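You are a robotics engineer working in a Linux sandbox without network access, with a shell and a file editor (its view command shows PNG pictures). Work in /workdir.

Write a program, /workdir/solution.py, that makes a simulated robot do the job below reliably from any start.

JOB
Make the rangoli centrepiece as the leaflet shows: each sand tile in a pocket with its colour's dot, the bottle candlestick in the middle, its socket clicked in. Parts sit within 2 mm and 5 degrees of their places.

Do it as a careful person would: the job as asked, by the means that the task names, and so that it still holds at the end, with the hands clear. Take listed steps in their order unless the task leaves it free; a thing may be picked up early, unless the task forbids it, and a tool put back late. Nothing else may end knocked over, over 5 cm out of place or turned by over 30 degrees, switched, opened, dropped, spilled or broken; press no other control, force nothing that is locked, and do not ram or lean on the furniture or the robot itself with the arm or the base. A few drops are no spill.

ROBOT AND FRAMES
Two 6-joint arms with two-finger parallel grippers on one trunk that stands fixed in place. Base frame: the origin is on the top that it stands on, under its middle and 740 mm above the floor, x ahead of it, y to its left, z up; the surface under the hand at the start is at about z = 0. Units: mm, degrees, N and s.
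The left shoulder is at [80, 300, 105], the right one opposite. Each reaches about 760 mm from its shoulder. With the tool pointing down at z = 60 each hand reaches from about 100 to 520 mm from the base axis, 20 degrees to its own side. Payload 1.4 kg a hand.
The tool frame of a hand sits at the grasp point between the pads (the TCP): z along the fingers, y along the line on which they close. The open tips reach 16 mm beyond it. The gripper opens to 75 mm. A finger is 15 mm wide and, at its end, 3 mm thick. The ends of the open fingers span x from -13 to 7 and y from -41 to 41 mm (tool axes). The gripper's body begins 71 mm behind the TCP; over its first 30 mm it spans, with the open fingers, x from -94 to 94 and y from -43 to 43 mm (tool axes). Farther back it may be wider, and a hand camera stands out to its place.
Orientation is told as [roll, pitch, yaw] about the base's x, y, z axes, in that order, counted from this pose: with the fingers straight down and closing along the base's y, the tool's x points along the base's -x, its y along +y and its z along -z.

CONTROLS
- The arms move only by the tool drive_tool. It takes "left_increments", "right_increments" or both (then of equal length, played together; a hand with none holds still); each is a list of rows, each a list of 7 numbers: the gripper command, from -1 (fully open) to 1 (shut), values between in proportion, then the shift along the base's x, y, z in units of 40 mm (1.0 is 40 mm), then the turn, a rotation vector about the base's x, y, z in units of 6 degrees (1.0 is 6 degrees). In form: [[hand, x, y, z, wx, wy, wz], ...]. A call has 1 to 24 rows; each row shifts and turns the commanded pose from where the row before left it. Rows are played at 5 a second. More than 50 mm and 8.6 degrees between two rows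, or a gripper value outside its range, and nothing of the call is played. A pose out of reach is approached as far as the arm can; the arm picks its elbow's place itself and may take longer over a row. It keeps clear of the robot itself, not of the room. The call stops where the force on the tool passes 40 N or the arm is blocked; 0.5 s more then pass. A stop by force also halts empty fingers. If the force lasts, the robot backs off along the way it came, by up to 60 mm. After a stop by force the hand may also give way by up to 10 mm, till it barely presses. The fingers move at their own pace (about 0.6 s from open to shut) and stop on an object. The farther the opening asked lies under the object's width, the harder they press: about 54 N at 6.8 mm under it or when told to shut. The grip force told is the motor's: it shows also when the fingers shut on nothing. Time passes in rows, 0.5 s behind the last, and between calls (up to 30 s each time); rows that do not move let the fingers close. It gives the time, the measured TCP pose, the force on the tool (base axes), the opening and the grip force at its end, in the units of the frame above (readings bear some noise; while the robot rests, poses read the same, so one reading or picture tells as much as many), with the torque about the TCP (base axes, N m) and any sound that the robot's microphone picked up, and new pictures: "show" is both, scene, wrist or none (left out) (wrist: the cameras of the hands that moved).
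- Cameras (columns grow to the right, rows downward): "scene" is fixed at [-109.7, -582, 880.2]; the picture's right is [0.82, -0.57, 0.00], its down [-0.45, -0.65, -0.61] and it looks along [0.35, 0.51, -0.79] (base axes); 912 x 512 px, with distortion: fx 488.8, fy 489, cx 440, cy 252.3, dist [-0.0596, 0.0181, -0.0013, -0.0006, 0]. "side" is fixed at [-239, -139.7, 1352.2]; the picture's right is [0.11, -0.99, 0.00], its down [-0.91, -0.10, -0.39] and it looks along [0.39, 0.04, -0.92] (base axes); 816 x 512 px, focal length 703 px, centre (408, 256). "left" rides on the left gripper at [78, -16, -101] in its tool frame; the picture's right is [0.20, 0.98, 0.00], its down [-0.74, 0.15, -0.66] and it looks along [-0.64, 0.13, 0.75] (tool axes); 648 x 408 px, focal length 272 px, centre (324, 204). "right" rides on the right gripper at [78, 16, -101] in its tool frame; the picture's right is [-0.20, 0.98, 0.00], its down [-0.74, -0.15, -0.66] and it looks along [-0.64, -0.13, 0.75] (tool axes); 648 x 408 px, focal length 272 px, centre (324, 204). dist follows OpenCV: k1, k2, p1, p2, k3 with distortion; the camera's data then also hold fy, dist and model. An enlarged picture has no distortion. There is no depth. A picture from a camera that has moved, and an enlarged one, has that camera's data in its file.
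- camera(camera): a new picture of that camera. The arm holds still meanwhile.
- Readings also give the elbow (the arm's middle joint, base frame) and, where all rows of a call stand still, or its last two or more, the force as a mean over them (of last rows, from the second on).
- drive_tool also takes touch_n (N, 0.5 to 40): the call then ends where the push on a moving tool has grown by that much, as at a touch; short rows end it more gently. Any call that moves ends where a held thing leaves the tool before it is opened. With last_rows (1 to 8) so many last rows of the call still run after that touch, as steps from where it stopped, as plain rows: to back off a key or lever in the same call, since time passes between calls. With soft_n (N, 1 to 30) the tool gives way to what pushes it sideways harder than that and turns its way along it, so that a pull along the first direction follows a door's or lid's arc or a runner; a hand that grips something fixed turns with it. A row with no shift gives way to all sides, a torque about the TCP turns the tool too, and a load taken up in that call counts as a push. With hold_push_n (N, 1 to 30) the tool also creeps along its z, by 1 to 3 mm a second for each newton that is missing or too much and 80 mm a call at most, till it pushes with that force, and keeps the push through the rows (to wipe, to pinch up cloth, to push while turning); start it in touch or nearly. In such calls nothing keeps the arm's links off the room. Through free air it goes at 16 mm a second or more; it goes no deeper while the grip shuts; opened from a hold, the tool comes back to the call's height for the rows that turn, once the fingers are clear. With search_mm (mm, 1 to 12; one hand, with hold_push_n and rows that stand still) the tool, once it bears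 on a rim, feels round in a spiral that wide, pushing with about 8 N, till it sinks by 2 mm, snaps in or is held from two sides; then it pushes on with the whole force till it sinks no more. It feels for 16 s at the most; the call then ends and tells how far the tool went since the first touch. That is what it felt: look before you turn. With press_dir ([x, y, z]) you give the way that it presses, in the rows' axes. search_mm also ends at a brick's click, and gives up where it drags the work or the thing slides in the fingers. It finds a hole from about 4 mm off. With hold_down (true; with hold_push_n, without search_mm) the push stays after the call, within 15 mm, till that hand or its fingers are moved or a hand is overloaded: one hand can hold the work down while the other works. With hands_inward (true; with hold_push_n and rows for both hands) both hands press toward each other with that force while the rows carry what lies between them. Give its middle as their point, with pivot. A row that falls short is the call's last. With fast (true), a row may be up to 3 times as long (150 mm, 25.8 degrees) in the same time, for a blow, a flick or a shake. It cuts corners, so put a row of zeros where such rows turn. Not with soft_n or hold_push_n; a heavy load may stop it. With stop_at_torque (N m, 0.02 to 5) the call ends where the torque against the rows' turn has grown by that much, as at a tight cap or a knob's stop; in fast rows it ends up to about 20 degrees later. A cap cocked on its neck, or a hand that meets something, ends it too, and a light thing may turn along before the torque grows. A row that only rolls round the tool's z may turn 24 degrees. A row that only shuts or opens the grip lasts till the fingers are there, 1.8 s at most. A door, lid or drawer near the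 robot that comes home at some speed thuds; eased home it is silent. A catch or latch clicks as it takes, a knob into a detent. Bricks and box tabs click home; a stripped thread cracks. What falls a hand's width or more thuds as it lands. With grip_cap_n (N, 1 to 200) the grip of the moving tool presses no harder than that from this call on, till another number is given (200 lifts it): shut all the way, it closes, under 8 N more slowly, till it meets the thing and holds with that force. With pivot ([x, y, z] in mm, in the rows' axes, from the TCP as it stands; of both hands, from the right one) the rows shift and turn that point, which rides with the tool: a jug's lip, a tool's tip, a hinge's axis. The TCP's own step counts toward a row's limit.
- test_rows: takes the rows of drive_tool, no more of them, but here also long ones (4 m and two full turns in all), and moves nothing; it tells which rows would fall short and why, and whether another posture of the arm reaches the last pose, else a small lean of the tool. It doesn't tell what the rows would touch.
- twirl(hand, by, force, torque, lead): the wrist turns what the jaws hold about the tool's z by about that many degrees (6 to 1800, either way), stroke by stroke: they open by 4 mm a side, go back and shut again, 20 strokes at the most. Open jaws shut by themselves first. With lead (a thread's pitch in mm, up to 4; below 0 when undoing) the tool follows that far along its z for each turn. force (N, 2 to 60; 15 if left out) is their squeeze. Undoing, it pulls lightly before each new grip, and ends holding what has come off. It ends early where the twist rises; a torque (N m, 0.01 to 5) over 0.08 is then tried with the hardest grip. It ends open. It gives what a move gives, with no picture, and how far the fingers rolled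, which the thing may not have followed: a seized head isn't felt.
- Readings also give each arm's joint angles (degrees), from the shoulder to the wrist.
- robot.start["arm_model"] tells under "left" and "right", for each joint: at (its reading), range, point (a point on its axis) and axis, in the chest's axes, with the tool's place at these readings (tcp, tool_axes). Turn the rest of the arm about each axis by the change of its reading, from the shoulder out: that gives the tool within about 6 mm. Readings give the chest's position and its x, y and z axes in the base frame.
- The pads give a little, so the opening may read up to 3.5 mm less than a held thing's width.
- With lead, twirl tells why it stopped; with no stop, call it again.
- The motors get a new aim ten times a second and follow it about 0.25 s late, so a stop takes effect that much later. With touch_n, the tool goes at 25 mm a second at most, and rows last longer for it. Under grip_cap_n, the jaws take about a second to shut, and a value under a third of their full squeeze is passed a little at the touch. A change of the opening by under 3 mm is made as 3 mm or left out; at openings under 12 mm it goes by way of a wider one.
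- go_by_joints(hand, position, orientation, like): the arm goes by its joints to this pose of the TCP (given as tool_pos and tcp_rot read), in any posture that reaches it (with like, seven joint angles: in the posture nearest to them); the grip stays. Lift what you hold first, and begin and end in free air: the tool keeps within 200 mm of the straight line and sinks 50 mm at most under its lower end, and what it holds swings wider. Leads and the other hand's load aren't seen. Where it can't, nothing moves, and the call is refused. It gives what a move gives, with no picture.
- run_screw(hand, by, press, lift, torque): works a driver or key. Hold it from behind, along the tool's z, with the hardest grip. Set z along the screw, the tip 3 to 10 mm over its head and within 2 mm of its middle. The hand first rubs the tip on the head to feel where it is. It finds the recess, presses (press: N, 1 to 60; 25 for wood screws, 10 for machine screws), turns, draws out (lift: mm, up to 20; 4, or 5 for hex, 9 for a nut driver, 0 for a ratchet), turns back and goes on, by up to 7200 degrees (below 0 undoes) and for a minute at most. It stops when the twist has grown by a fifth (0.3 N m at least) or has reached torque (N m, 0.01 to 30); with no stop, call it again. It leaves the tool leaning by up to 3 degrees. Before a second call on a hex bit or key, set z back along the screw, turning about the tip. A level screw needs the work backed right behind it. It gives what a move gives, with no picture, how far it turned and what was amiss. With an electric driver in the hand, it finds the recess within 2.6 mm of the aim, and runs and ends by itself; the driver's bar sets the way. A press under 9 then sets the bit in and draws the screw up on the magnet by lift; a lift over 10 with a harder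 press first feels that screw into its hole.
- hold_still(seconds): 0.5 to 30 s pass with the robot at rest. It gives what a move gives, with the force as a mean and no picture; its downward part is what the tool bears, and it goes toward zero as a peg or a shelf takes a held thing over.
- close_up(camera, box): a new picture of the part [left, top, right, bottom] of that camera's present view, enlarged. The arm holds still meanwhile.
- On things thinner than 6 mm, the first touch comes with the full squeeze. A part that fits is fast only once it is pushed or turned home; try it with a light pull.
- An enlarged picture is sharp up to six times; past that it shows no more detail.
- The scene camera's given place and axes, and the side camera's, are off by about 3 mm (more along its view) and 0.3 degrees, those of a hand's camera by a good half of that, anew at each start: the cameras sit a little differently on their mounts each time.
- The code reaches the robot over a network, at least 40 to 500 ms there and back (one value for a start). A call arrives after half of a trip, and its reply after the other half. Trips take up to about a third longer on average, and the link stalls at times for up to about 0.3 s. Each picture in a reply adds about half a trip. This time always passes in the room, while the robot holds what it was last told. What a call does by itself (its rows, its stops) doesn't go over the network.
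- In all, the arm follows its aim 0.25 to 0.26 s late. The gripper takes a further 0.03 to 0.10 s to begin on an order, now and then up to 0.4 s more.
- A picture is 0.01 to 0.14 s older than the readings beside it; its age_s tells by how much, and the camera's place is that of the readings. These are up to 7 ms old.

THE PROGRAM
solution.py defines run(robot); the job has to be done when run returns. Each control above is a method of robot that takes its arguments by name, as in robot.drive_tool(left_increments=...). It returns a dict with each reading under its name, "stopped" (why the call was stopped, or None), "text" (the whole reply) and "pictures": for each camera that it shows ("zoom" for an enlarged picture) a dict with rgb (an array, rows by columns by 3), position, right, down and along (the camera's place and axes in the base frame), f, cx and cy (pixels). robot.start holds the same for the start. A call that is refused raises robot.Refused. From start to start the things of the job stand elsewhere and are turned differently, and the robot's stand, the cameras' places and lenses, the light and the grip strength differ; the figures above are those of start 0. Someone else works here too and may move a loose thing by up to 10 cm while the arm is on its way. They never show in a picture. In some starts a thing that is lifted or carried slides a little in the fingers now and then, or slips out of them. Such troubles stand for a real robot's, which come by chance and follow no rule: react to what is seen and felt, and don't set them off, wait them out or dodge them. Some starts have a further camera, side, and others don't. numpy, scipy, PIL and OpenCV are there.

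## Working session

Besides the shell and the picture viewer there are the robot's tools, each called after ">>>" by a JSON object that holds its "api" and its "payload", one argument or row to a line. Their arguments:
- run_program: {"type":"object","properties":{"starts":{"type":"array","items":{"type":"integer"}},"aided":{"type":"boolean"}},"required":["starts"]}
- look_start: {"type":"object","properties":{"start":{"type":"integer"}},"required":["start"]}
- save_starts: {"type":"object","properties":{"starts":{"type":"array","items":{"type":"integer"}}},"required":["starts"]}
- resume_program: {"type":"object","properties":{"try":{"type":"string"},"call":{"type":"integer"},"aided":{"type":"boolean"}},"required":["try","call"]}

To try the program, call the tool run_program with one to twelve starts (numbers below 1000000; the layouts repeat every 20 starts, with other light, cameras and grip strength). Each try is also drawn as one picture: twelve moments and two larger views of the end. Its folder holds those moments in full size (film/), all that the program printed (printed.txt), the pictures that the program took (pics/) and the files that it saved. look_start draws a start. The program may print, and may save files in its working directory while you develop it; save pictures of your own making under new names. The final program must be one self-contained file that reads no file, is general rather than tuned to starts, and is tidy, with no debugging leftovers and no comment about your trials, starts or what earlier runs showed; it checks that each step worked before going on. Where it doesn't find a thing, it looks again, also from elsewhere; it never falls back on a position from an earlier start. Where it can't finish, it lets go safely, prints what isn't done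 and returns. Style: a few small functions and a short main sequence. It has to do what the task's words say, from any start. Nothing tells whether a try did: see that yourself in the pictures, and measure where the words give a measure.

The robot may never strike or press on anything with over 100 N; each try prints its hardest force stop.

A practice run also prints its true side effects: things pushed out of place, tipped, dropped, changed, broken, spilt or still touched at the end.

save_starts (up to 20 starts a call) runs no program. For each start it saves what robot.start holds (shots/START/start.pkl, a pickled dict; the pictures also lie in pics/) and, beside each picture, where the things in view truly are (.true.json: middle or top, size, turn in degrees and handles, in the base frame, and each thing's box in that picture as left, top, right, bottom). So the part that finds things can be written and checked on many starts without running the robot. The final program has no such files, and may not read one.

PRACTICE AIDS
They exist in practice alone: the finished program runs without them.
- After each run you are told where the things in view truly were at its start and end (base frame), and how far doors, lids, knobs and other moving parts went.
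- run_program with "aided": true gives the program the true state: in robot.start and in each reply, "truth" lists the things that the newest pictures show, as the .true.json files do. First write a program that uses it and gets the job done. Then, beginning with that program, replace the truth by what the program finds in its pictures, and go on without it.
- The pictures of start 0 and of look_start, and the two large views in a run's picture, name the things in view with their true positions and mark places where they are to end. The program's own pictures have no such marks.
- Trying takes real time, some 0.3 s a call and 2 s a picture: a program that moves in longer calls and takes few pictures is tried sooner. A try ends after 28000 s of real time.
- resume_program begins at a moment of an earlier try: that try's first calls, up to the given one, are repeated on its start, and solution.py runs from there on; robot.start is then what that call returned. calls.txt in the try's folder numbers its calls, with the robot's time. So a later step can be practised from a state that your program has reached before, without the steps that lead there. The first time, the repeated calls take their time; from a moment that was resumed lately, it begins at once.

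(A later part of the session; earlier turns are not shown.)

View /workdir/v/a.png

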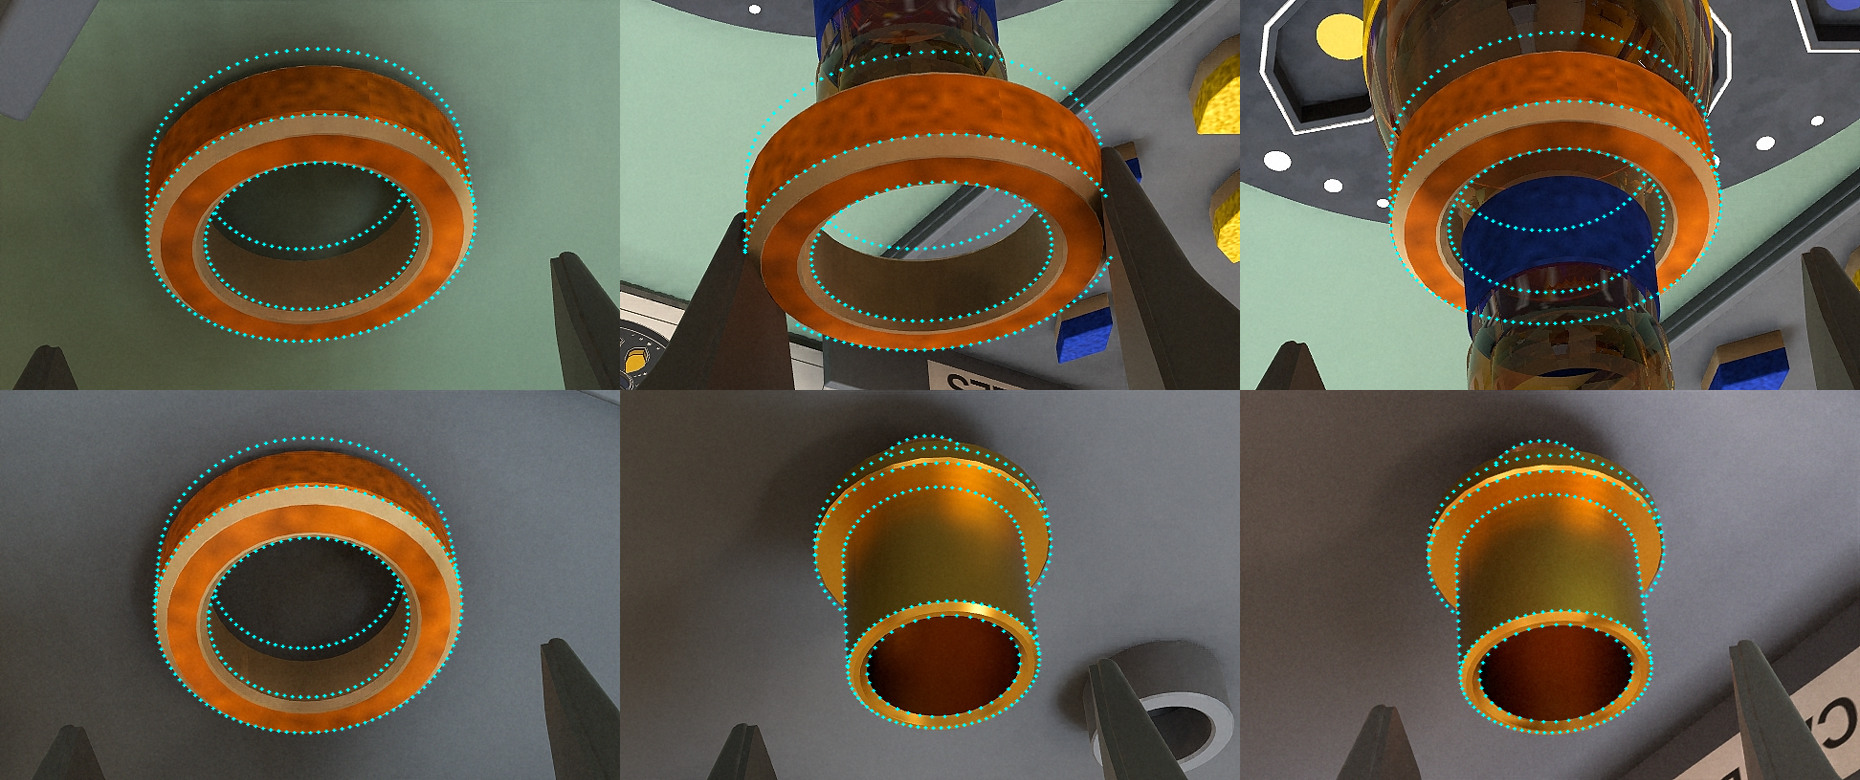

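```bash
cd /workdir; cat solution.py; wc -l dev/p*_*.py; cat dev/p1_geom.py dev/p2_vis.py
```

```text
import os,sys,traceback,time
os.environ['OMP_NUM_THREADS']=os.environ['OPENBLAS_NUM_THREADS']='1'
sys.path.insert(0,'/workdir/dev')
import main
from kin import Rec
main.FORMS=main.FORMS[2:]
def run(robot):
    main.REC[0]=robot=Rec(robot)
    try: main.run(robot)
    except Exception:
        main.log(traceback.format_exc());print('CRASH',traceback.format_exc()[-200:])
    main.log('cpu',time.process_time())
  124 dev/p1_geom.py
  160 dev/p2_vis.py
  151 dev/p3_parts.py
  196 dev/p4_find.py
  139 dev/p5_arm.py
   47 dev/p6_plan.py
  352 dev/p7_job.py
   32 dev/p9_dev.py
 1201 total
"""Build the rangoli centrepiece: tiles into their pockets, then the bottle candlestick.

The slate's printed dots calibrate both arms and their hand cameras. Every part is found by colour,
measured by its edges before the grasp and again in the fingers, and checked once it is let go.
Units are mm, degrees and N; poses are 4 x 4 matrices.
"""
from contextlib import suppress
from functools import cache, cached_property
from itertools import product
from types import SimpleNamespace

import cv2
import numpy as np
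from numpy.linalg import inv, norm
from scipy.optimize import least_squares
from scipy.spatial import ConvexHull, cKDTree

cv2.setNumThreads(1)


class Trouble(Exception):
    """A step did not work."""


# ---------------------------------------------------------------- poses

def sin(angle):
    return np.sin(np.radians(angle))


def cos(angle):
    return np.cos(np.radians(angle))


def bearing(x, y):
    return np.degrees(np.arctan2(y, x))


def pose(x=0, y=0, z=0, rx=0, ry=0, rz=0):
    """A shift and a rotation vector."""
    T = np.eye(4)
    T[:3, :3] = cv2.Rodrigues(np.radians([rx, ry, rz], dtype=float))[0]
    T[:3, 3] = x, y, z
    return T


def between(A, B):
    """The shift and the rotation vector from A to B, in the axes that both are given in."""
    R = B[:3, :3] @ A[:3, :3].T
    axis = np.array([R[2, 1] - R[1, 2], R[0, 2] - R[2, 0], R[1, 0] - R[0, 1]]) / 2
    return np.r_[B[:3, 3] - A[:3, 3], axis * bearing((np.trace(R) - 1) / 2, norm(axis)) / (norm(axis) + 1e-12)]


def moved(T, step):
    """T shifted and turned about its own origin; undoes between()."""
    out = pose(0, 0, 0, *step[3:]) @ T
    out[:3, 3] = T[:3, 3] + step[:3]
    return out


def apply(T, points):
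    return np.asarray(points, float) @ T[:3, :3].T + T[:3, 3]


def heading(T):
    return bearing(T[0, 0], T[1, 0])


def tilt(T):
    return bearing(T[2, 2], norm(T[:2, 2]))


# ---------------------------------------------------------------- the arms

SIDE = {"left": -1, "right": 1}
UPPER_ARM, FOREARM, FOREARM_BEND, WRIST, WRIST_TO_TCP = 264.05, 252.25, 13.77, 74.0, np.array([44.0, 0, 166.3])
JOINT_LOW, JOINT_HIGH = np.array([-145, -86, 4, -87.5, -86, -117]), np.array([145, 116, 173, 87.5, 86, 117])
FINGERS_DOWN = pose(ry=180)
# Mean and spread of an arm's errors: base place and tilt, joint zeros, sag, camera mount, play of the first joint.
ERROR_MEAN = np.array([0] * 11 + [0.45, 0.9, 1.1, 1.5] + [0] * 6 + [0.11])
ERROR_SPREAD = np.array([5] * 3 + [1] * 2 + [2] * 6 + [0.3, 0.5, 0.4, 0.8] + [2] * 3 + [0.2] * 3 + [0.05])


def arm_base(hand):
    return np.array([60, -300 * SIDE[hand], 105])


def links(hand, q):
    """Poses of the elbow, the wrist and the tool for six joint angles."""
    elbow = pose(*arm_base(hand), rz=q[0]) @ pose(20, ry=q[1]) @ pose(z=UPPER_ARM, ry=q[2] - FOREARM_BEND)
    wrist = elbow @ pose(z=FOREARM, ry=q[3] + FOREARM_BEND)
    return elbow, wrist, wrist @ pose(z=WRIST, rx=q[4]) @ pose(rz=q[5]) @ pose(*WRIST_TO_TCP)


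def joints(hand, T):
    """Joint angles for a tool pose; out of reach they break the elbow's limit."""
    x, y, z = apply(T, -WRIST_TO_TCP) - arm_base(hand)
    swing = bearing(x, y)
    R = pose(rz=-swing) @ T
    pitch = bearing(R[2, 2], R[0, 2]) % 360
    out, up = np.hypot(x, y) - 20 - WRIST * sin(pitch), z - WRIST * cos(pitch)
    fold = (out ** 2 + up ** 2 - UPPER_ARM ** 2 - FOREARM ** 2) / (2 * UPPER_ARM * FOREARM)
    fold = np.degrees(np.arccos(np.clip(fold, -1, 1))) if fold < 0.98 else -30
    shoulder = bearing(up, out) - bearing(UPPER_ARM + FOREARM * cos(fold), FOREARM * sin(fold))
    elbow = fold + FOREARM_BEND
    return np.array([swing, shoulder, elbow, pitch - shoulder - elbow,
                     -np.degrees(np.arcsin(R[1, 2])), bearing(R[1, 1], R[1, 0])])


def leeway(q):
    """Degrees left to the nearest joint limit."""
    return min((q - JOINT_LOW).min(), (JOINT_HIGH - q).min())


def true_tool(hand, errors, q, play=0):
    """Where the tool really is when the motors read q."""
    elbow = UPPER_ARM * sin(q[1])
    forearm = FOREARM * sin(q[1] + q[2] - FOREARM_BEND)
    grip = (WRIST + 56 * cos(q[4])) * sin(q[1:4].sum()) + 9 * cos(q[5]) * cos(q[1:4].sum())
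    load = np.array([(3.5 * elbow + 2.2 * forearm + grip) / 1000, (2.2 * forearm + grip) / 1000, grip / 200,
                     0.28 * sin(q[4]) * cos(q[1:4].sum())])
    T = links(hand, q + errors[5:11] + np.r_[errors[21] * play, errors[11:15] * load, 0])[2]
    return pose(*arm_base(hand)) @ pose(*errors[:5]) @ pose(*-arm_base(hand)) @ T


# ---------------------------------------------------------------- pictures

# Greenness, warmth and brightness, each from and to, with the table's green as the standard.
COLOURS = {"green": (0.14, 0.5, -0.2, 0.25, 60, 999), "white": (-0.13, 0.12, -0.12, 0.2, 165, 999),
           "cream": (-0.1, 0.24, 0.13, 0.52, 110, 999), "red": (-1.1, -0.42, 0.45, 1, 55, 999),
           "blue": (-1, -0.1, -1, -0.4, 25, 999), "yellow": (0.25, 1, 0.45, 1, 115, 999),
           "orange": (-0.42, 0.15, 0.35, 1, 70, 999), "brass": (-0.3, 0.55, 0.45, 1, 30, 225)}


def bits_of(names):
    return sum(1 << k for k, colour in enumerate(COLOURS) if colour in names.split())


class View:
    """A hand camera's picture; its pose follows the arm's calibration."""

    def __init__(self, arm, picture):
        self.arm, self.rgb, self.width, self.play = arm, picture["rgb"], arm.width, arm.play
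        self.f, self.centre = picture["f"], np.array([picture["cx"], picture["cy"]]) - 0.5
        self.q = joints(arm.hand, camera_pose(picture) @ inv(arm.mount))
        self.update()

    def update(self):
        self.tool = true_tool(self.arm.hand, self.arm.errors, self.q, self.play)
        self.T = self.tool @ self.arm.mount @ pose(*self.arm.errors[15:21])

    @cached_property
    def colours(self):
        return colour_bits(self)

    def mask(self, colours):
        return np.minimum(self.colours & bits_of(colours), 1)

    def pixels(self, points):
        P = apply(inv(self.T), points)
        return P[..., :2] / np.maximum(P[..., 2:], 1) * self.f + self.centre

    def scale(self, points):
        """Pixels per mm at these points."""
        return self.f / np.maximum(apply(inv(self.T), points)[..., 2], 1)

    def ground(self, pixels, z):
        ray = np.insert((pixels - self.centre) / self.f, 2, 1, axis=-1) @ self.T[:3, :3].T
        return self.T[:3, 3] + ray * (z - self.T[2, 3]) / np.minimum(ray[..., 2:], -0.05)

    def contains(self, pixels, border=0):
        return ((pixels >= border) & (pixels <= np.array(self.rgb.shape[1::-1]) - 1 - border)).all(-1)


def camera_pose(picture):
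    T = np.eye(4)
    T[:3] = np.transpose([picture[key] for key in ("right", "down", "along", "position")])
    return T


def sample(image, pixels):
    flat = np.clip(pixels, -9, 9999).reshape(len(pixels), -1, 2).astype(np.float32)
    return cv2.remap(image, flat, None, cv2.INTER_LINEAR).reshape(pixels.shape[:-1] + image.shape[2:])


# ---------------------------------------------------------------- the slate (its frame is on its top face)

SLATE_TOP, SLATE_RADIUS, POCKET_DEPTH = 20, 124, 6
DOTS = np.array([(r * cos(a + turn), r * sin(a + turn), z, size) for turn in range(0, 360, 60) for r, a, z, size in [
    (74, 0, -6.1, 6.5), (95, 30, -6.1, 6.5), (40, 30, 0, 1.5), (48, 30, 0, 2.1), (58, 30, 0, 2.9), (113, 0, 0, 3.4),
    (115, 8, 0, 2.5), (115, -8, 0, 2.5), (117, 15, 0, 1.7), (117, -15, 0, 1.7)]])


def bright_dots(view):
    """Middle and radius, in pixels, of each small bright ellipse."""
    grey = cv2.GaussianBlur(view.rgb.max(2).astype(np.float32), (0, 0), 0.6)
    grey -= cv2.morphologyEx(grey, cv2.MORPH_OPEN, np.ones((int(view.f / 7),) * 2, np.uint8))
    found = []
    for level in (45, 85):
        _, labels, boxes, _ = cv2.connectedComponentsWithStats((grey > level).astype(np.uint8), connectivity=4)
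        for label, (x, y, w, h, area) in enumerate(boxes):
            if 3 < area and w * h < 2.5 * area and max(w, h) < view.f / 6 and view.contains(
                    np.array([[x, y], [x + w, y + h]]), 2).all():
                crop = np.s_[y - 1:y + h + 1, x - 1:x + w + 1]
                own = (labels[crop] == label).astype(np.uint8)
                weight = np.clip((grey[crop] / np.percentile(grey[crop][own > 0], 80) - 0.25) / 0.55, 0, 1)
                m = cv2.moments((weight * cv2.dilate(own, None)).astype(np.float32))
                dot = x - 1 + m["m10"] / m["m00"], y - 1 + m["m01"] / m["m00"], np.sqrt(m["m00"] / np.pi)
                is_ellipse = m["m00"] ** 2 > 10.5 * np.sqrt(max(m["mu20"] * m["mu02"] - m["mu11"] ** 2, 0))
                if is_ellipse and all(np.hypot(dot[0] - u, dot[1] - v) > 2 for u, v, _ in found):
                    found.append(dot)
    return np.reshape(found, (-1, 3))


def dot_radius(view, points, size):
    """Pixels that a level dot's radius comes to."""
    ray = view.T[:3, 3] - points
    return size * view.scale(points) ** 1.5 * np.sqrt(np.abs(ray[:, 2]) / view.f)


def slate_guesses(view, dots):
    """Likely slate poses, by a vote of the dots."""
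    points = view.ground(dots[:, :2], SLATE_TOP)
    size = dots[:, 2] / dot_radius(view, points, 1)
    i, j = np.nonzero((np.abs(np.log(size[:, None] / DOTS[:, 3])) < 0.4) & (norm(points, axis=1) < 800)[:, None])
    votes = []
    for turn, scale in product(range(0, 60, 2) if len(i) else (), (0.9, 1, 1.1)):
        middles = points[i, :2] - scale * apply(pose(rz=turn), DOTS[j, :3])[:, :2]
        count = cKDTree(middles).query_ball_point(middles, 4, return_length=True)
        votes.append((count.max(), *middles[count.argmax()], turn, scale))
    eye = view.T[:3, 3]
    return [pose(*eye + ([x, y, SLATE_TOP] - eye) / scale, rz=turn) for _, x, y, turn, scale in sorted(votes)[:-5:-1]]


def match_slate(views, dots, S, reaches):
    """Refine the slate's pose on ever nearer dots; gives the number of dots matched and the pose."""
    start = S
    for reach in reaches:
        pairs = []
        for view, seen in zip(views, dots):
            points = apply(S, DOTS[:, :3])
            gap, k = cKDTree(seen[:, :2]).query(view.pixels(points))
            ratio = seen[k, 2] / (dot_radius(view, points, DOTS[:, 3]) + 0.3)
            good = (gap < reach * view.scale(points) + 0.4) & (ratio > 0.6) & (ratio < 1.5)
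            pairs.append((view, DOTS[good, :3], seen[k[good], :2]))
        count = sum(len(model) for _, model, _ in pairs)
        if count < 6:
            return 0, start
        S = moved(start, least_squares(lambda x: np.concatenate(
            [(view.pixels(apply(moved(start, x), model)) - seen).ravel() for view, model, seen in pairs]
            + [x * 0.03]), between(start, S), loss="cauchy", f_scale=0.3 * max(1, reach), xtol=1e-3).x)
    return count, S


def see_slate(views, expected=None):
    """The slate's pose as these pictures (all from one place) show it, or None."""
    dots = [np.vstack([bright_dots(view), [-99, -99, 1]]) for view in views]
    count, S = (0, None) if expected is None else match_slate(views, dots, expected, (3, 2, 1, 0.5, 0.4))
    if count < 12:
        fits = [match_slate(views, dots, guess, (5, 4, 3, 2, 1, 0.5)) for guess in slate_guesses(views[0], dots[0])]
        count, S = max([(count + 2, S)] * (count > 0) + [fit for fit in fits if fit[0] > 13] + [(0, None)],
                       key=lambda fit: fit[0])
    if count < 10 or tilt(S) > 12:
        return None
    return S if expected is None else S @ pose(rz=60 * round((heading(expected) - heading(S)) / 60))


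def calibrate(arms, sightings, S):
    """Fit the arms' errors and the slate's place to the sightings (view, slate in camera); gives the slate's pose."""
    def misfit(x):
        for arm, errors in zip(arms, x[3:].reshape(len(arms), -1)):
            arm.errors = ERROR_MEAN + ERROR_SPREAD * errors
        slate, out = pose(x[0], x[1], SLATE_TOP, rz=x[2]), [x[3:]]
        for view, seen in sightings:
            view.update()
            out.append(between(slate, view.T @ seen) / [0.5, 0.5, 0.5, 0.12, 0.12, 0.12] * 200 / max(200, seen[2, 3]))
        return np.concatenate(out)

    x = np.r_[S[:2, 3], heading(S), np.ravel([(arm.errors - ERROR_MEAN) / ERROR_SPREAD for arm in arms])]
    x = least_squares(misfit, x, max_nfev=8, ftol=1e-2, method="trf", x_scale="jac").x
    x = least_squares(misfit, x, loss="soft_l1", f_scale=2, max_nfev=8, ftol=1e-2, x_scale="jac").x
    misfit(x)
    return pose(x[0], x[1], SLATE_TOP, rz=x[2])
```

```bash
cd /workdir; cat dev/p3_parts.py dev/p4_find.py
```

```text
# ---------------------------------------------------------------- shapes

class Shape:
    """An outline swept along a profile of (scale, height, colour from there on), from the foot up the outside."""

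    def __init__(self, outline, profile):
        colours = np.array([step[2] for step in profile[:-1]])
        self.outline, self.bits = np.array(outline, float), np.array([bits_of(names) for names in colours])
        scale, z = np.array([step[:2] for step in profile], float).T
        V = self.corners = np.array([np.insert(self.outline * s, 2, h, axis=1) for s, h in zip(scale, z)])
        W = self.next = np.roll(V, -1, axis=1)
        self.normals = np.cross(W[1:] - V[:-1], V[1:] - W[:-1])
        self.triangles = np.concatenate([np.stack(t, 2).reshape(-1, 3, 3) for t in (
            (V[:-1], W[:-1], W[1:]), (V[:-1], W[1:], V[1:]))])
        bend, named = np.diff(bearing(np.diff(scale), np.diff(z))), colours != ""
        self.drawn = (cos(bend) < 0.8) | (colours[1:] != colours[:-1]) & named[1:] & named[:-1]
        self.height, self.skin = z.max(), np.vstack([V, (V + W) / 2])[:, ::1 + len(outline) // 12].reshape(-1, 3)

    def facing(self, T, eye):
        return ((apply(inv(T), eye) - self.corners[:-1]) * self.normals).sum(2) > 0

    def patch(self, T, eye, colours):
        """Corners of the faces of these colours that face the eye."""
        faces = self.facing(T, eye) & (self.bits & bits_of(colours) > 0)[:, None]
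        return apply(T, np.vstack([V[rings][faces] for V in (self.corners, self.next) for rings in np.s_[:-1, 1:]]))

    def edges(self, T, eye):
        """Points and directions along the creases and outlines that face the eye."""
        V, W, front = apply(T, self.corners), apply(T, self.next), self.facing(T, eye)
        around = (front[1:] != front[:-1]) | (front[1:] & self.drawn[:, None])
        upward = front != np.roll(front, 1, axis=1)
        a, b = np.vstack([V[1:-1][around], V[:-1][upward]]), np.vstack([W[1:-1][around], V[1:][upward]])
        counts = np.round(norm(b - a, axis=1) / 1.5).astype(int)
        share = np.concatenate([(np.arange(n) + 0.5) / max(n, 1) for n in counts])
        a, along = np.repeat(a, counts, 0), np.repeat(b - a, counts, 0)
        return a + share[:, None] * along, along / norm(along, axis=1, keepdims=True)


CIRCLE = [(cos(a), sin(a)) for a in range(0, 360, 10)]
PETAL = [(-27.7, 0), (-8, -12), (6, -15), (17, -11.3), (27.9, 0), (17, 11.3), (6, 15), (-8, 12)]
DIAMOND = [(-19.8, 0), (0, -12), (19.8, 0), (0, 12)]
TILES = {"yellow petal": PETAL, "red petal": PETAL, "white diamond": DIAMOND, "blue diamond": DIAMOND}
SHAPES = {kind: Shape(outline, [(0, 0, ""), (0.9, 0, "foot"), (1, 1.5, "wood"), (1, 9, kind.split()[0]),
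                                (1, 18, kind.split()[0]), (0, 18, "")]) for kind, outline in TILES.items()}
SHAPES.update({name: Shape(CIRCLE, profile) for name, profile in {
    "bottle": [(0, 0, ""), (23, 0, ""), (26.3, 4, "glass"), (26.9, 12, "blue"), (26.9, 30, "band"), (26.9, 36, "red"),
               (26.9, 58, "band"), (26.9, 64, "yellow brass"), (26.9, 86, "brass orange"), (24, 99, "brass orange"), (19.7, 105.5, ""),
               (14.3, 110.5, ""), (12.8, 115, "glass"), (13.2, 122, "blue"), (13, 136, "glass"), (12.1, 137.5, ""),
               (13.5, 144, ""), (12.6, 150, ""), (9.5, 150, ""), (9.5, 125, "")],
    "ring": [(15, 0, ""), (23, 0, "orange"), (23, 12, "orange"), (15, 12, ""), (15, 0, ""), (23, 0, "")],
    "socket": [(0, 0, ""), (7.5, 0, ""), (8.7, 3, ""), (8.7, 14, "brass"), (17, 14, "brass"), (17, 17, "brass"),
               (13, 17, "brass"), (13, 37.6, "brass"), (10.4, 37.6, "brass"), (10.4, 18, ""), (0, 18, "")],
    "dish": [(13.8, 0, ""), (27.3, 0, ""), (27.3, 11, "white"), (26, 11, "white"), (26, 3, "white"),
             (13.8, 3, ""), (13.8, 0, ""), (27.3, 0, "")],
    "candle": [(0, 0, ""), (10, 0, ""), (10, 12, "cream white"), (10, 75, "cream white"), (0, 75, "")]}.items()})


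def hand_blocks(hand, width):
    """The hand as blocks, each between two rectangles (x from, x to, y from, y to, z) in the tool's axes."""
    levels = [(-5, 3, 16), (-18, 7, 0), (-48, 19, -32), (-88, 32, -50)]
    fingers = [[(x, 7, side * width / 2, side * (width / 2 + thick), z) for x, thick, z in pair]
               for side in (-1, 1) for pair in zip(levels, levels[1:])]
    half, y = max(48, width / 2 + 32), 16 * SIDE[hand]
    boxes = [(-94, 7, -half, half, -57, -85), (-94, -15, -30, 30, -85, -170), (62, 94, y - 22, y + 22, -86, -135)]
    return fingers + [[(*box[:4], z) for z in box[4:]] for box in boxes]


def block_points(block, spacing):
    counts = 2 + (np.abs([block[1][1] - block[1][0], block[1][3] - block[1][2], block[1][4] - block[0][4]]) // spacing)
    return np.array([(x, y, z) for x0, x1, y0, y1, z in np.linspace(*block, int(counts[2]))
                     for x in np.linspace(x0, x1, int(counts[0])) for y in np.linspace(y0, y1, int(counts[1]))])


@cache
def hand_points(hand, width):
    return np.vstack([block_points(block, 12) for block in hand_blocks(hand, width)])


@cache
def finger_triangles(hand, width):
    blocks = [block_points(block, 999) for block in hand_blocks(hand, width)[:7]]
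    return np.concatenate([corners[ConvexHull(corners).simplices] for corners in blocks])


def blockers(view, solids):
    """Triangles of the camera's own fingers and of the solids (shape, pose)."""
    fingers = apply(view.tool, finger_triangles(view.arm.hand, round(view.width - 0.5)))
    return np.concatenate([fingers] + [apply(T, shape.triangles) for shape, T in solids])


def hidden(points, eye, triangles):
    """Which points the triangles hide from the eye."""
    triangles = (triangles - eye)[np.abs(np.linalg.det(triangles - eye)) > 1]
    a, b, c = ((points - eye).astype(np.float32) @ m.T for m in inv(triangles).astype(np.float32).transpose(2, 0, 1))
    return ((a > 0) & (b > 0) & (c > 0) & (a + b + c > 1 + 1 / norm(points - eye, axis=1, keepdims=True))).any(1)


# ---------------------------------------------------------------- measuring a part by its edges

def edge_clues(view, shape, T, reach, others):
    """For each visible edge point: how a step of the pose moves it, and where (mm) and how clearly edges cross it."""
    eye = view.T[:3, 3]
    points, along = shape.edges(T, eye)
    keep = view.contains(view.pixels(points), 4)
    keep[keep] = ~hidden(points[keep], eye, blockers(view, [(shape, T), *others]))
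    if keep.sum() < 3:
        return np.zeros((0, 6)), np.zeros((0, 4)), np.zeros((0, 4)), np.zeros((0, 1))
    points, along = points[keep], along[keep]
    pixels, scale = view.pixels(points), view.scale(points)[:, None]
    along = view.pixels(points + along) - pixels
    across = along[:, ::-1] * [1, -1] / (norm(along, axis=1, keepdims=True) + 1e-9)
    own = apply(inv(T), points)
    slopes = np.transpose([((view.pixels(apply(moved(T, step), own)) - pixels) * across).sum(1)
                           for step in np.eye(6) / 10]) * 10 / scale
    grain = max(0.12, 0.6 / scale.mean())
    offsets = np.arange(-reach - 4 * grain, reach + 4 * grain, grain)
    image = cv2.GaussianBlur(view.rgb.astype(np.float32), (0, 0), grain * scale.mean())
    strip = sum(sample(image, (pixels + k * along)[:, None] + (across * scale)[:, None] * offsets[:, None])
                for k in np.linspace(-1.2, 1.2, 7)) / 7
    contrast = norm(strip[:, 2:] - strip[:, :-2], axis=2) / np.sqrt(strip[:, 1:-1].mean(2) + 20)
    left, mid, right = contrast[:, :-2], contrast[:, 1:-1], contrast[:, 2:]
    places = offsets[2:-2] + grain * np.clip((right - left) / (4 * mid - 2 * left - 2 * right + 1e-9), -0.5, 0.5)
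    strength = np.where((mid >= left) & (mid > right), np.minimum(mid, 4) ** 2, 0)
    strength *= mid / (cv2.dilate(mid, np.ones((1, 7))) + 1e-9)
    best = np.argsort(-strength + np.abs(places) / 10, axis=1)[:, :4]
    return slopes, np.take_along_axis(places, best, 1), np.take_along_axis(strength, best, 1), grain + 0 * scale


def fit_edges(views, shape, T, spread, reach=3, others=()):
    """The pose near T (within about spread) that fits the edges best, and the share of its edges that were found."""
    start, stiffness = T, 1 / np.square(spread)
    for reach, tries in ((reach, 60), (1.5, 12), (1.2, 1)):
        slopes, places, strength, grain = map(np.concatenate, zip(
            *[edge_clues(view, shape, T, reach, others) for view in views]))
        if len(slopes) < 12:
            return start, 0
        steps = np.random.default_rng(0).normal(size=(tries, 6)) * np.minimum(spread, reach) * np.linspace(
            0, 0.7, tries)[:, None]
        for blur in np.geomspace(reach / 4, 0.12, 10):
            variance = blur ** 2 + grain ** 2
            weight = strength * np.exp(-0.5 * (places - (steps @ slopes.T)[..., None]) ** 2 / variance)
            support = weight.sum(2)
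            weight /= (support[..., None] + 1) * variance
            H = slopes.T * weight.sum(2)[:, None] @ slopes + np.diag(stiffness)
            g = (weight * places).sum(2) @ slopes + stiffness * between(T, start)
            steps = np.linalg.solve(H, g[..., None])[..., 0]
        best = np.argmax(np.log1p(support).sum(1) - (steps - between(T, start)) ** 2 @ stiffness)
        T = moved(T, steps[best])
    return T, (support[best] > 1.5).mean()


# ---------------------------------------------------------------- finding parts by their colours

TABLE_GREEN = np.array([160, 185, 157])
# The colours whose blobs give a part away, the big parts first.
KEYS = [("bottle", "red"), ("bottle", "red yellow brass"), ("dish", "white"), ("ring", "orange"),
        *[(kind, kind.split()[0]) for kind in TILES], ("candle", "cream white"), ("socket", "brass")]


def tints(rgb):
    r, g, b = np.moveaxis(rgb, -1, 0)
    brightness = np.maximum(np.maximum(r, g), b) + 1
    return (2 * g - r - b) / brightness, (r - b) / brightness, brightness


def colour_bits(view):
    """For each pixel, one bit for each colour that it may have."""
    rgb = cv2.GaussianBlur(view.rgb.astype(np.float32), (0, 0), 0.7)
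    green, warm, bright = tints(rgb)
    table = (green > 0.15) & (warm < 0.35) & (warm < green) & (bright > 90)
    if table.sum() > 1000:
        view.arm.gain = TABLE_GREEN / np.median(rgb[table], axis=0)
    green, warm, bright = tints(rgb * view.arm.gain.astype(np.float32))
    return np.packbits([(green > a) & (green < b) & (warm > c) & (warm < d) & (bright > e) & (bright < f)
                        for a, b, c, d, e, f in COLOURS.values()], axis=0, bitorder="little")[0]


def outline_of(pixels):
    """The convex outline of the pixels, its area and its middle."""
    hull = cv2.convexHull(np.float32(pixels))
    m = cv2.moments(hull)
    return hull, m["m00"], np.array([m["m10"], m["m01"]]) / (m["m00"] + 1e-9)


def blobs(view, colours):
    mask = cv2.morphologyEx(view.mask(colours), cv2.MORPH_CLOSE, np.ones((5, 5) if " " in colours else (1, 1)))
    contours = cv2.findContours(cv2.morphologyEx(mask, cv2.MORPH_OPEN, np.ones((3, 3))), cv2.RETR_EXTERNAL,
                                cv2.CHAIN_APPROX_SIMPLE)[0]
    return [outline_of(np.vstack([c[:, 0] + nudge for nudge in product((-0.4, 0.4), repeat=2)])) for c in contours]


def lay_on_blob(view, kind, colours, T, blob):
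    """Slide a part, resting as T, under a blob; gives how well their outlines agree and the pose."""
    hull, area, middle = blob
    T, shape = T.copy(), SHAPES[kind]
    height = T[2, 3] + T[2, 2] * shape.height / 2
    T[:2, 3] = view.ground(middle, height)[:2] - T[:2, 2] * shape.height / 2
    for _ in range(3):
        points = shape.patch(T, view.T[:3, 3], colours)
        model, size, centre = outline_of(view.pixels(points)) if len(points) else (None, 0, None)
        if not 0.4 < size / area < 2.5:
            return 0, T
        T[:3, 3] += view.ground(middle, height) - view.ground(centre, height)
    shared = cv2.intersectConvexConvex(hull, model + np.float32(middle - centre))[0]
    return shared / (area + size - shared), T


def rest_poses(kind):
    return [pose(rz=turn) for turn in range(0, {"petal": 360, "diamond": 180}.get(kind.split()[-1], 1), 12)]


def colour_share(view, kind, T, others=(), heights=None):
    """The share of the part's coloured faces that show their colour, or None where too little of it is in sight."""
    shape, eye = SHAPES[kind], view.T[:3, 3]
    faces = shape.facing(T, eye) & (shape.bits > 0)[:, None]
    points = apply(T, (shape.corners[:-1] + shape.corners[1:] + shape.next[:-1] + shape.next[1:])[faces] / 4)
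    weight = np.abs(((eye - points) * (shape.normals[faces] @ T[:3, :3].T)).sum(1))
    pixels = view.pixels(points)
    clear = view.contains(pixels, 3)
    if heights is not None:
        rays = np.linspace(points, eye, 150)
        clear &= (heights[cells(rays)].T < rays[..., 2] + 3).all(0)
    if clear.any():
        clear &= ~hidden(points, eye, blockers(view, [(shape, T), *others]))
    if weight[clear].sum() <= 0.5 * weight.sum():
        return None
    x, y = pixels[clear].round().astype(int).T
    return np.average(view.colours[y, x] & shape.bits[faces.nonzero()[0]][clear] > 0, weights=weight[clear])


def sightings_of(view, kind, colours, floor):
    """Where the blobs of these colours may be such a part, each with a score up to 1."""
    for blob in blobs(view, colours):
        place = view.ground(blob[2], SHAPES[kind].height / 3)
        if 80 < blob[1] / view.scale(place) ** 2 < 7000 and floor(place) is not None:
            fits = [lay_on_blob(view, kind, colours, pose(z=floor(place)) @ rest, blob) for rest in rest_poses(kind)]
            agreement, T = max(fits, key=lambda fit: fit[0])
            score = np.sqrt(agreement * (colour_share(view, kind, T) or 0)) if agreement > 0.55 else 0
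            if score > 0.62:
                yield SimpleNamespace(kind=kind, T=T, score=score, view=view, spot=blob[2], place=None)


def explains(part, sight):
    """Whether what was sighted is just this part again."""
    corners = apply(part.T, SHAPES[part.kind].skin)
    inside = cv2.pointPolygonTest(outline_of(sight.view.pixels(corners))[0], tuple(sight.spot), True)
    return inside > -2 or norm((middle_of(part) - middle_of(sight))[:2]) < 22


def confirm(sight, views, heights):
    """Refine a sighted part's pose; gives how well all pictures that should show it bear it out, up to 1."""
    shares = [(colour_share(view, sight.kind, sight.T, heights=heights), view) for view in views]
    shown = [view for share, view in sorted((pair for pair in shares if pair[0] is not None), key=lambda pair: -pair[0])]
    if not shown:
        return 0
    sight.T = fit_edges(shown[:3], SHAPES[sight.kind], sight.T, [5, 5, 0.2, 0.1, 0.1, 5], 3 + SHAPES[sight.kind].height / 25)[0]
    better = shown[:(len(shown) * 2 + 2) // 3]
    detail = sum(view.scale(sight.T[:3, 3]) for view in better)
    return np.mean([colour_share(view, sight.kind, sight.T) or 0 for view in better]) * min(1, detail) ** 0.5


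def middle_of(part):
    return apply(part.T, [0, 0, SHAPES[part.kind].height / 2])


# ---------------------------------------------------------------- a map of heights over the table

CELL, MAP_CORNER, MAP_SIZE = 2, np.array([-200, -800]), np.array([480, 800])
MAP_POINTS = np.insert(np.moveaxis(np.indices(MAP_SIZE), 0, -1) * CELL + MAP_CORNER, 2, 0, axis=-1).astype(np.float32)
# Length and width of each tray, and its holder rings. The tall side with the label is the far one.
TRAYS = [(294, 259, []), (242, 220, [(-4, 3), (60, -56)])]
TRAY_FLOOR, TRAY_RIM, TRAY_WALL = 6, 12, 42


def cells(points):
    return tuple(np.clip(((points[..., :2] - MAP_CORNER) / CELL + 0.5).astype(int), 0, MAP_SIZE - 1).T)


def height_map(solids):
    """Each solid is some points; it fills their outline up to the highest of them."""
    heights = np.zeros(MAP_SIZE, np.float32)
    for points in sorted(solids, key=lambda points: points[:, 2].max()):
        outline = cv2.convexHull(np.column_stack(cells(points)[::-1]).astype(np.int32))
        cv2.fillConvexPoly(heights, outline, float(points[:, 2].max()))
    return heights


def disc(x, y, z, radius):
    return np.insert(np.array(CIRCLE) * radius + [x, y], 2, z, axis=1)


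def slab(x0, x1, y0, y1, z):
    return np.array([(x, y, z) for x in (x0, x1) for y in (y0, y1)])


def ever_seen(views, colour):
    """The cells where some picture shows this colour on the table."""
    seen = np.zeros(MAP_SIZE, np.uint8)
    for view in views:
        seen |= sample(cv2.erode(view.mask(colour), None), view.pixels(MAP_POINTS))
    return seen


def find_tray(green, length, width):
    """The place of a rectangle of this size with the table's green round it; its far wall hides the green there."""
    best = []
    for turn in range(-35, 36):
        x, y, _ = np.moveaxis(apply(pose(rz=-turn), MAP_POINTS[:221, :221] - MAP_POINTS[110, 110]), -1, 0)
        outside = np.maximum(np.abs(x) - length / 2, np.abs(y) - width / 2) - 1.5
        fit = cv2.filter2D(green.astype(np.float32), -1, np.tanh(outside / 2) * (np.abs(outside) < 10) * (x < length / 2))
        best.append((fit.max(), *MAP_POINTS.reshape(-1, 3)[fit.argmax()], turn))
    return pose(*max(best)[1:4], rz=max(best)[4])


def furniture(views):
    """Heights of the trays, the leaning leaflet and the robot's own feet; the cells seen bare; the table's extent."""
    green = ever_seen(views, "green")
    solids = [disc(0, 0, 600, 65)] + [solid for y in (-300, 300) for solid in (
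        disc(60, y, 150, 58), slab(20, 100, y - 105, y + 105, 12))]
    for length, width, holders in TRAYS:
        x, y, T = length / 2, width / 2, find_tray(green, length, width)
        solids += [apply(T, solid) for solid in [
            slab(-x, x, -y, y, TRAY_FLOOR), slab(x - 5, x, -y, y, TRAY_WALL), slab(-x, 5 - x, -y, y, TRAY_RIM),
            slab(-x, x, -y, 5 - y, TRAY_RIM), slab(-x, x, y - 5, y, TRAY_RIM), *[disc(*at, 18, 15) for at in holders]]]
    heights = height_map(solids)
    paper = ever_seen(views, "white") & ~green & (heights == 0) & (np.abs(MAP_POINTS[..., 0] - 550) < 130)
    paper = cv2.morphologyEx(paper, cv2.MORPH_OPEN, np.ones((15, 35)))
    leaflet = height_map([MAP_POINTS[paper > 0] + [0, 0, 1]] * int(paper.any()))
    heights = np.maximum(heights, np.minimum(np.maximum.accumulate(leaflet).cumsum(0) * CELL * 2.1, 300))
    table = height_map([MAP_POINTS[cv2.erode(green, np.ones((15, 15))) > 0] + [0, 0, 1]])
    return heights, green, (table > 0) & (MAP_POINTS[..., 0] > 60) & (MAP_POINTS[..., 0] < 680)


class Room:
    """The heights with three ever wider margins round them."""

    def __init__(self, heights):
        self.layers = [cv2.dilate(heights.astype(np.float32), cv2.getStructuringElement(cv2.MORPH_ELLIPSE, (n, n))) + up
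                       for n, up in ((3, 0.5), (9, 7), (17, 15))]

    def crowding(self, points):
        """How many of the points strike something, and a price for coming near."""
        at = cells(points)
        hits, near, close_by = ((points[:, 2] < layer[at]).sum() for layer in self.layers)
        return hits, 3 * np.sqrt(hits) + np.sqrt(near) + 0.3 * np.sqrt(close_by)
```

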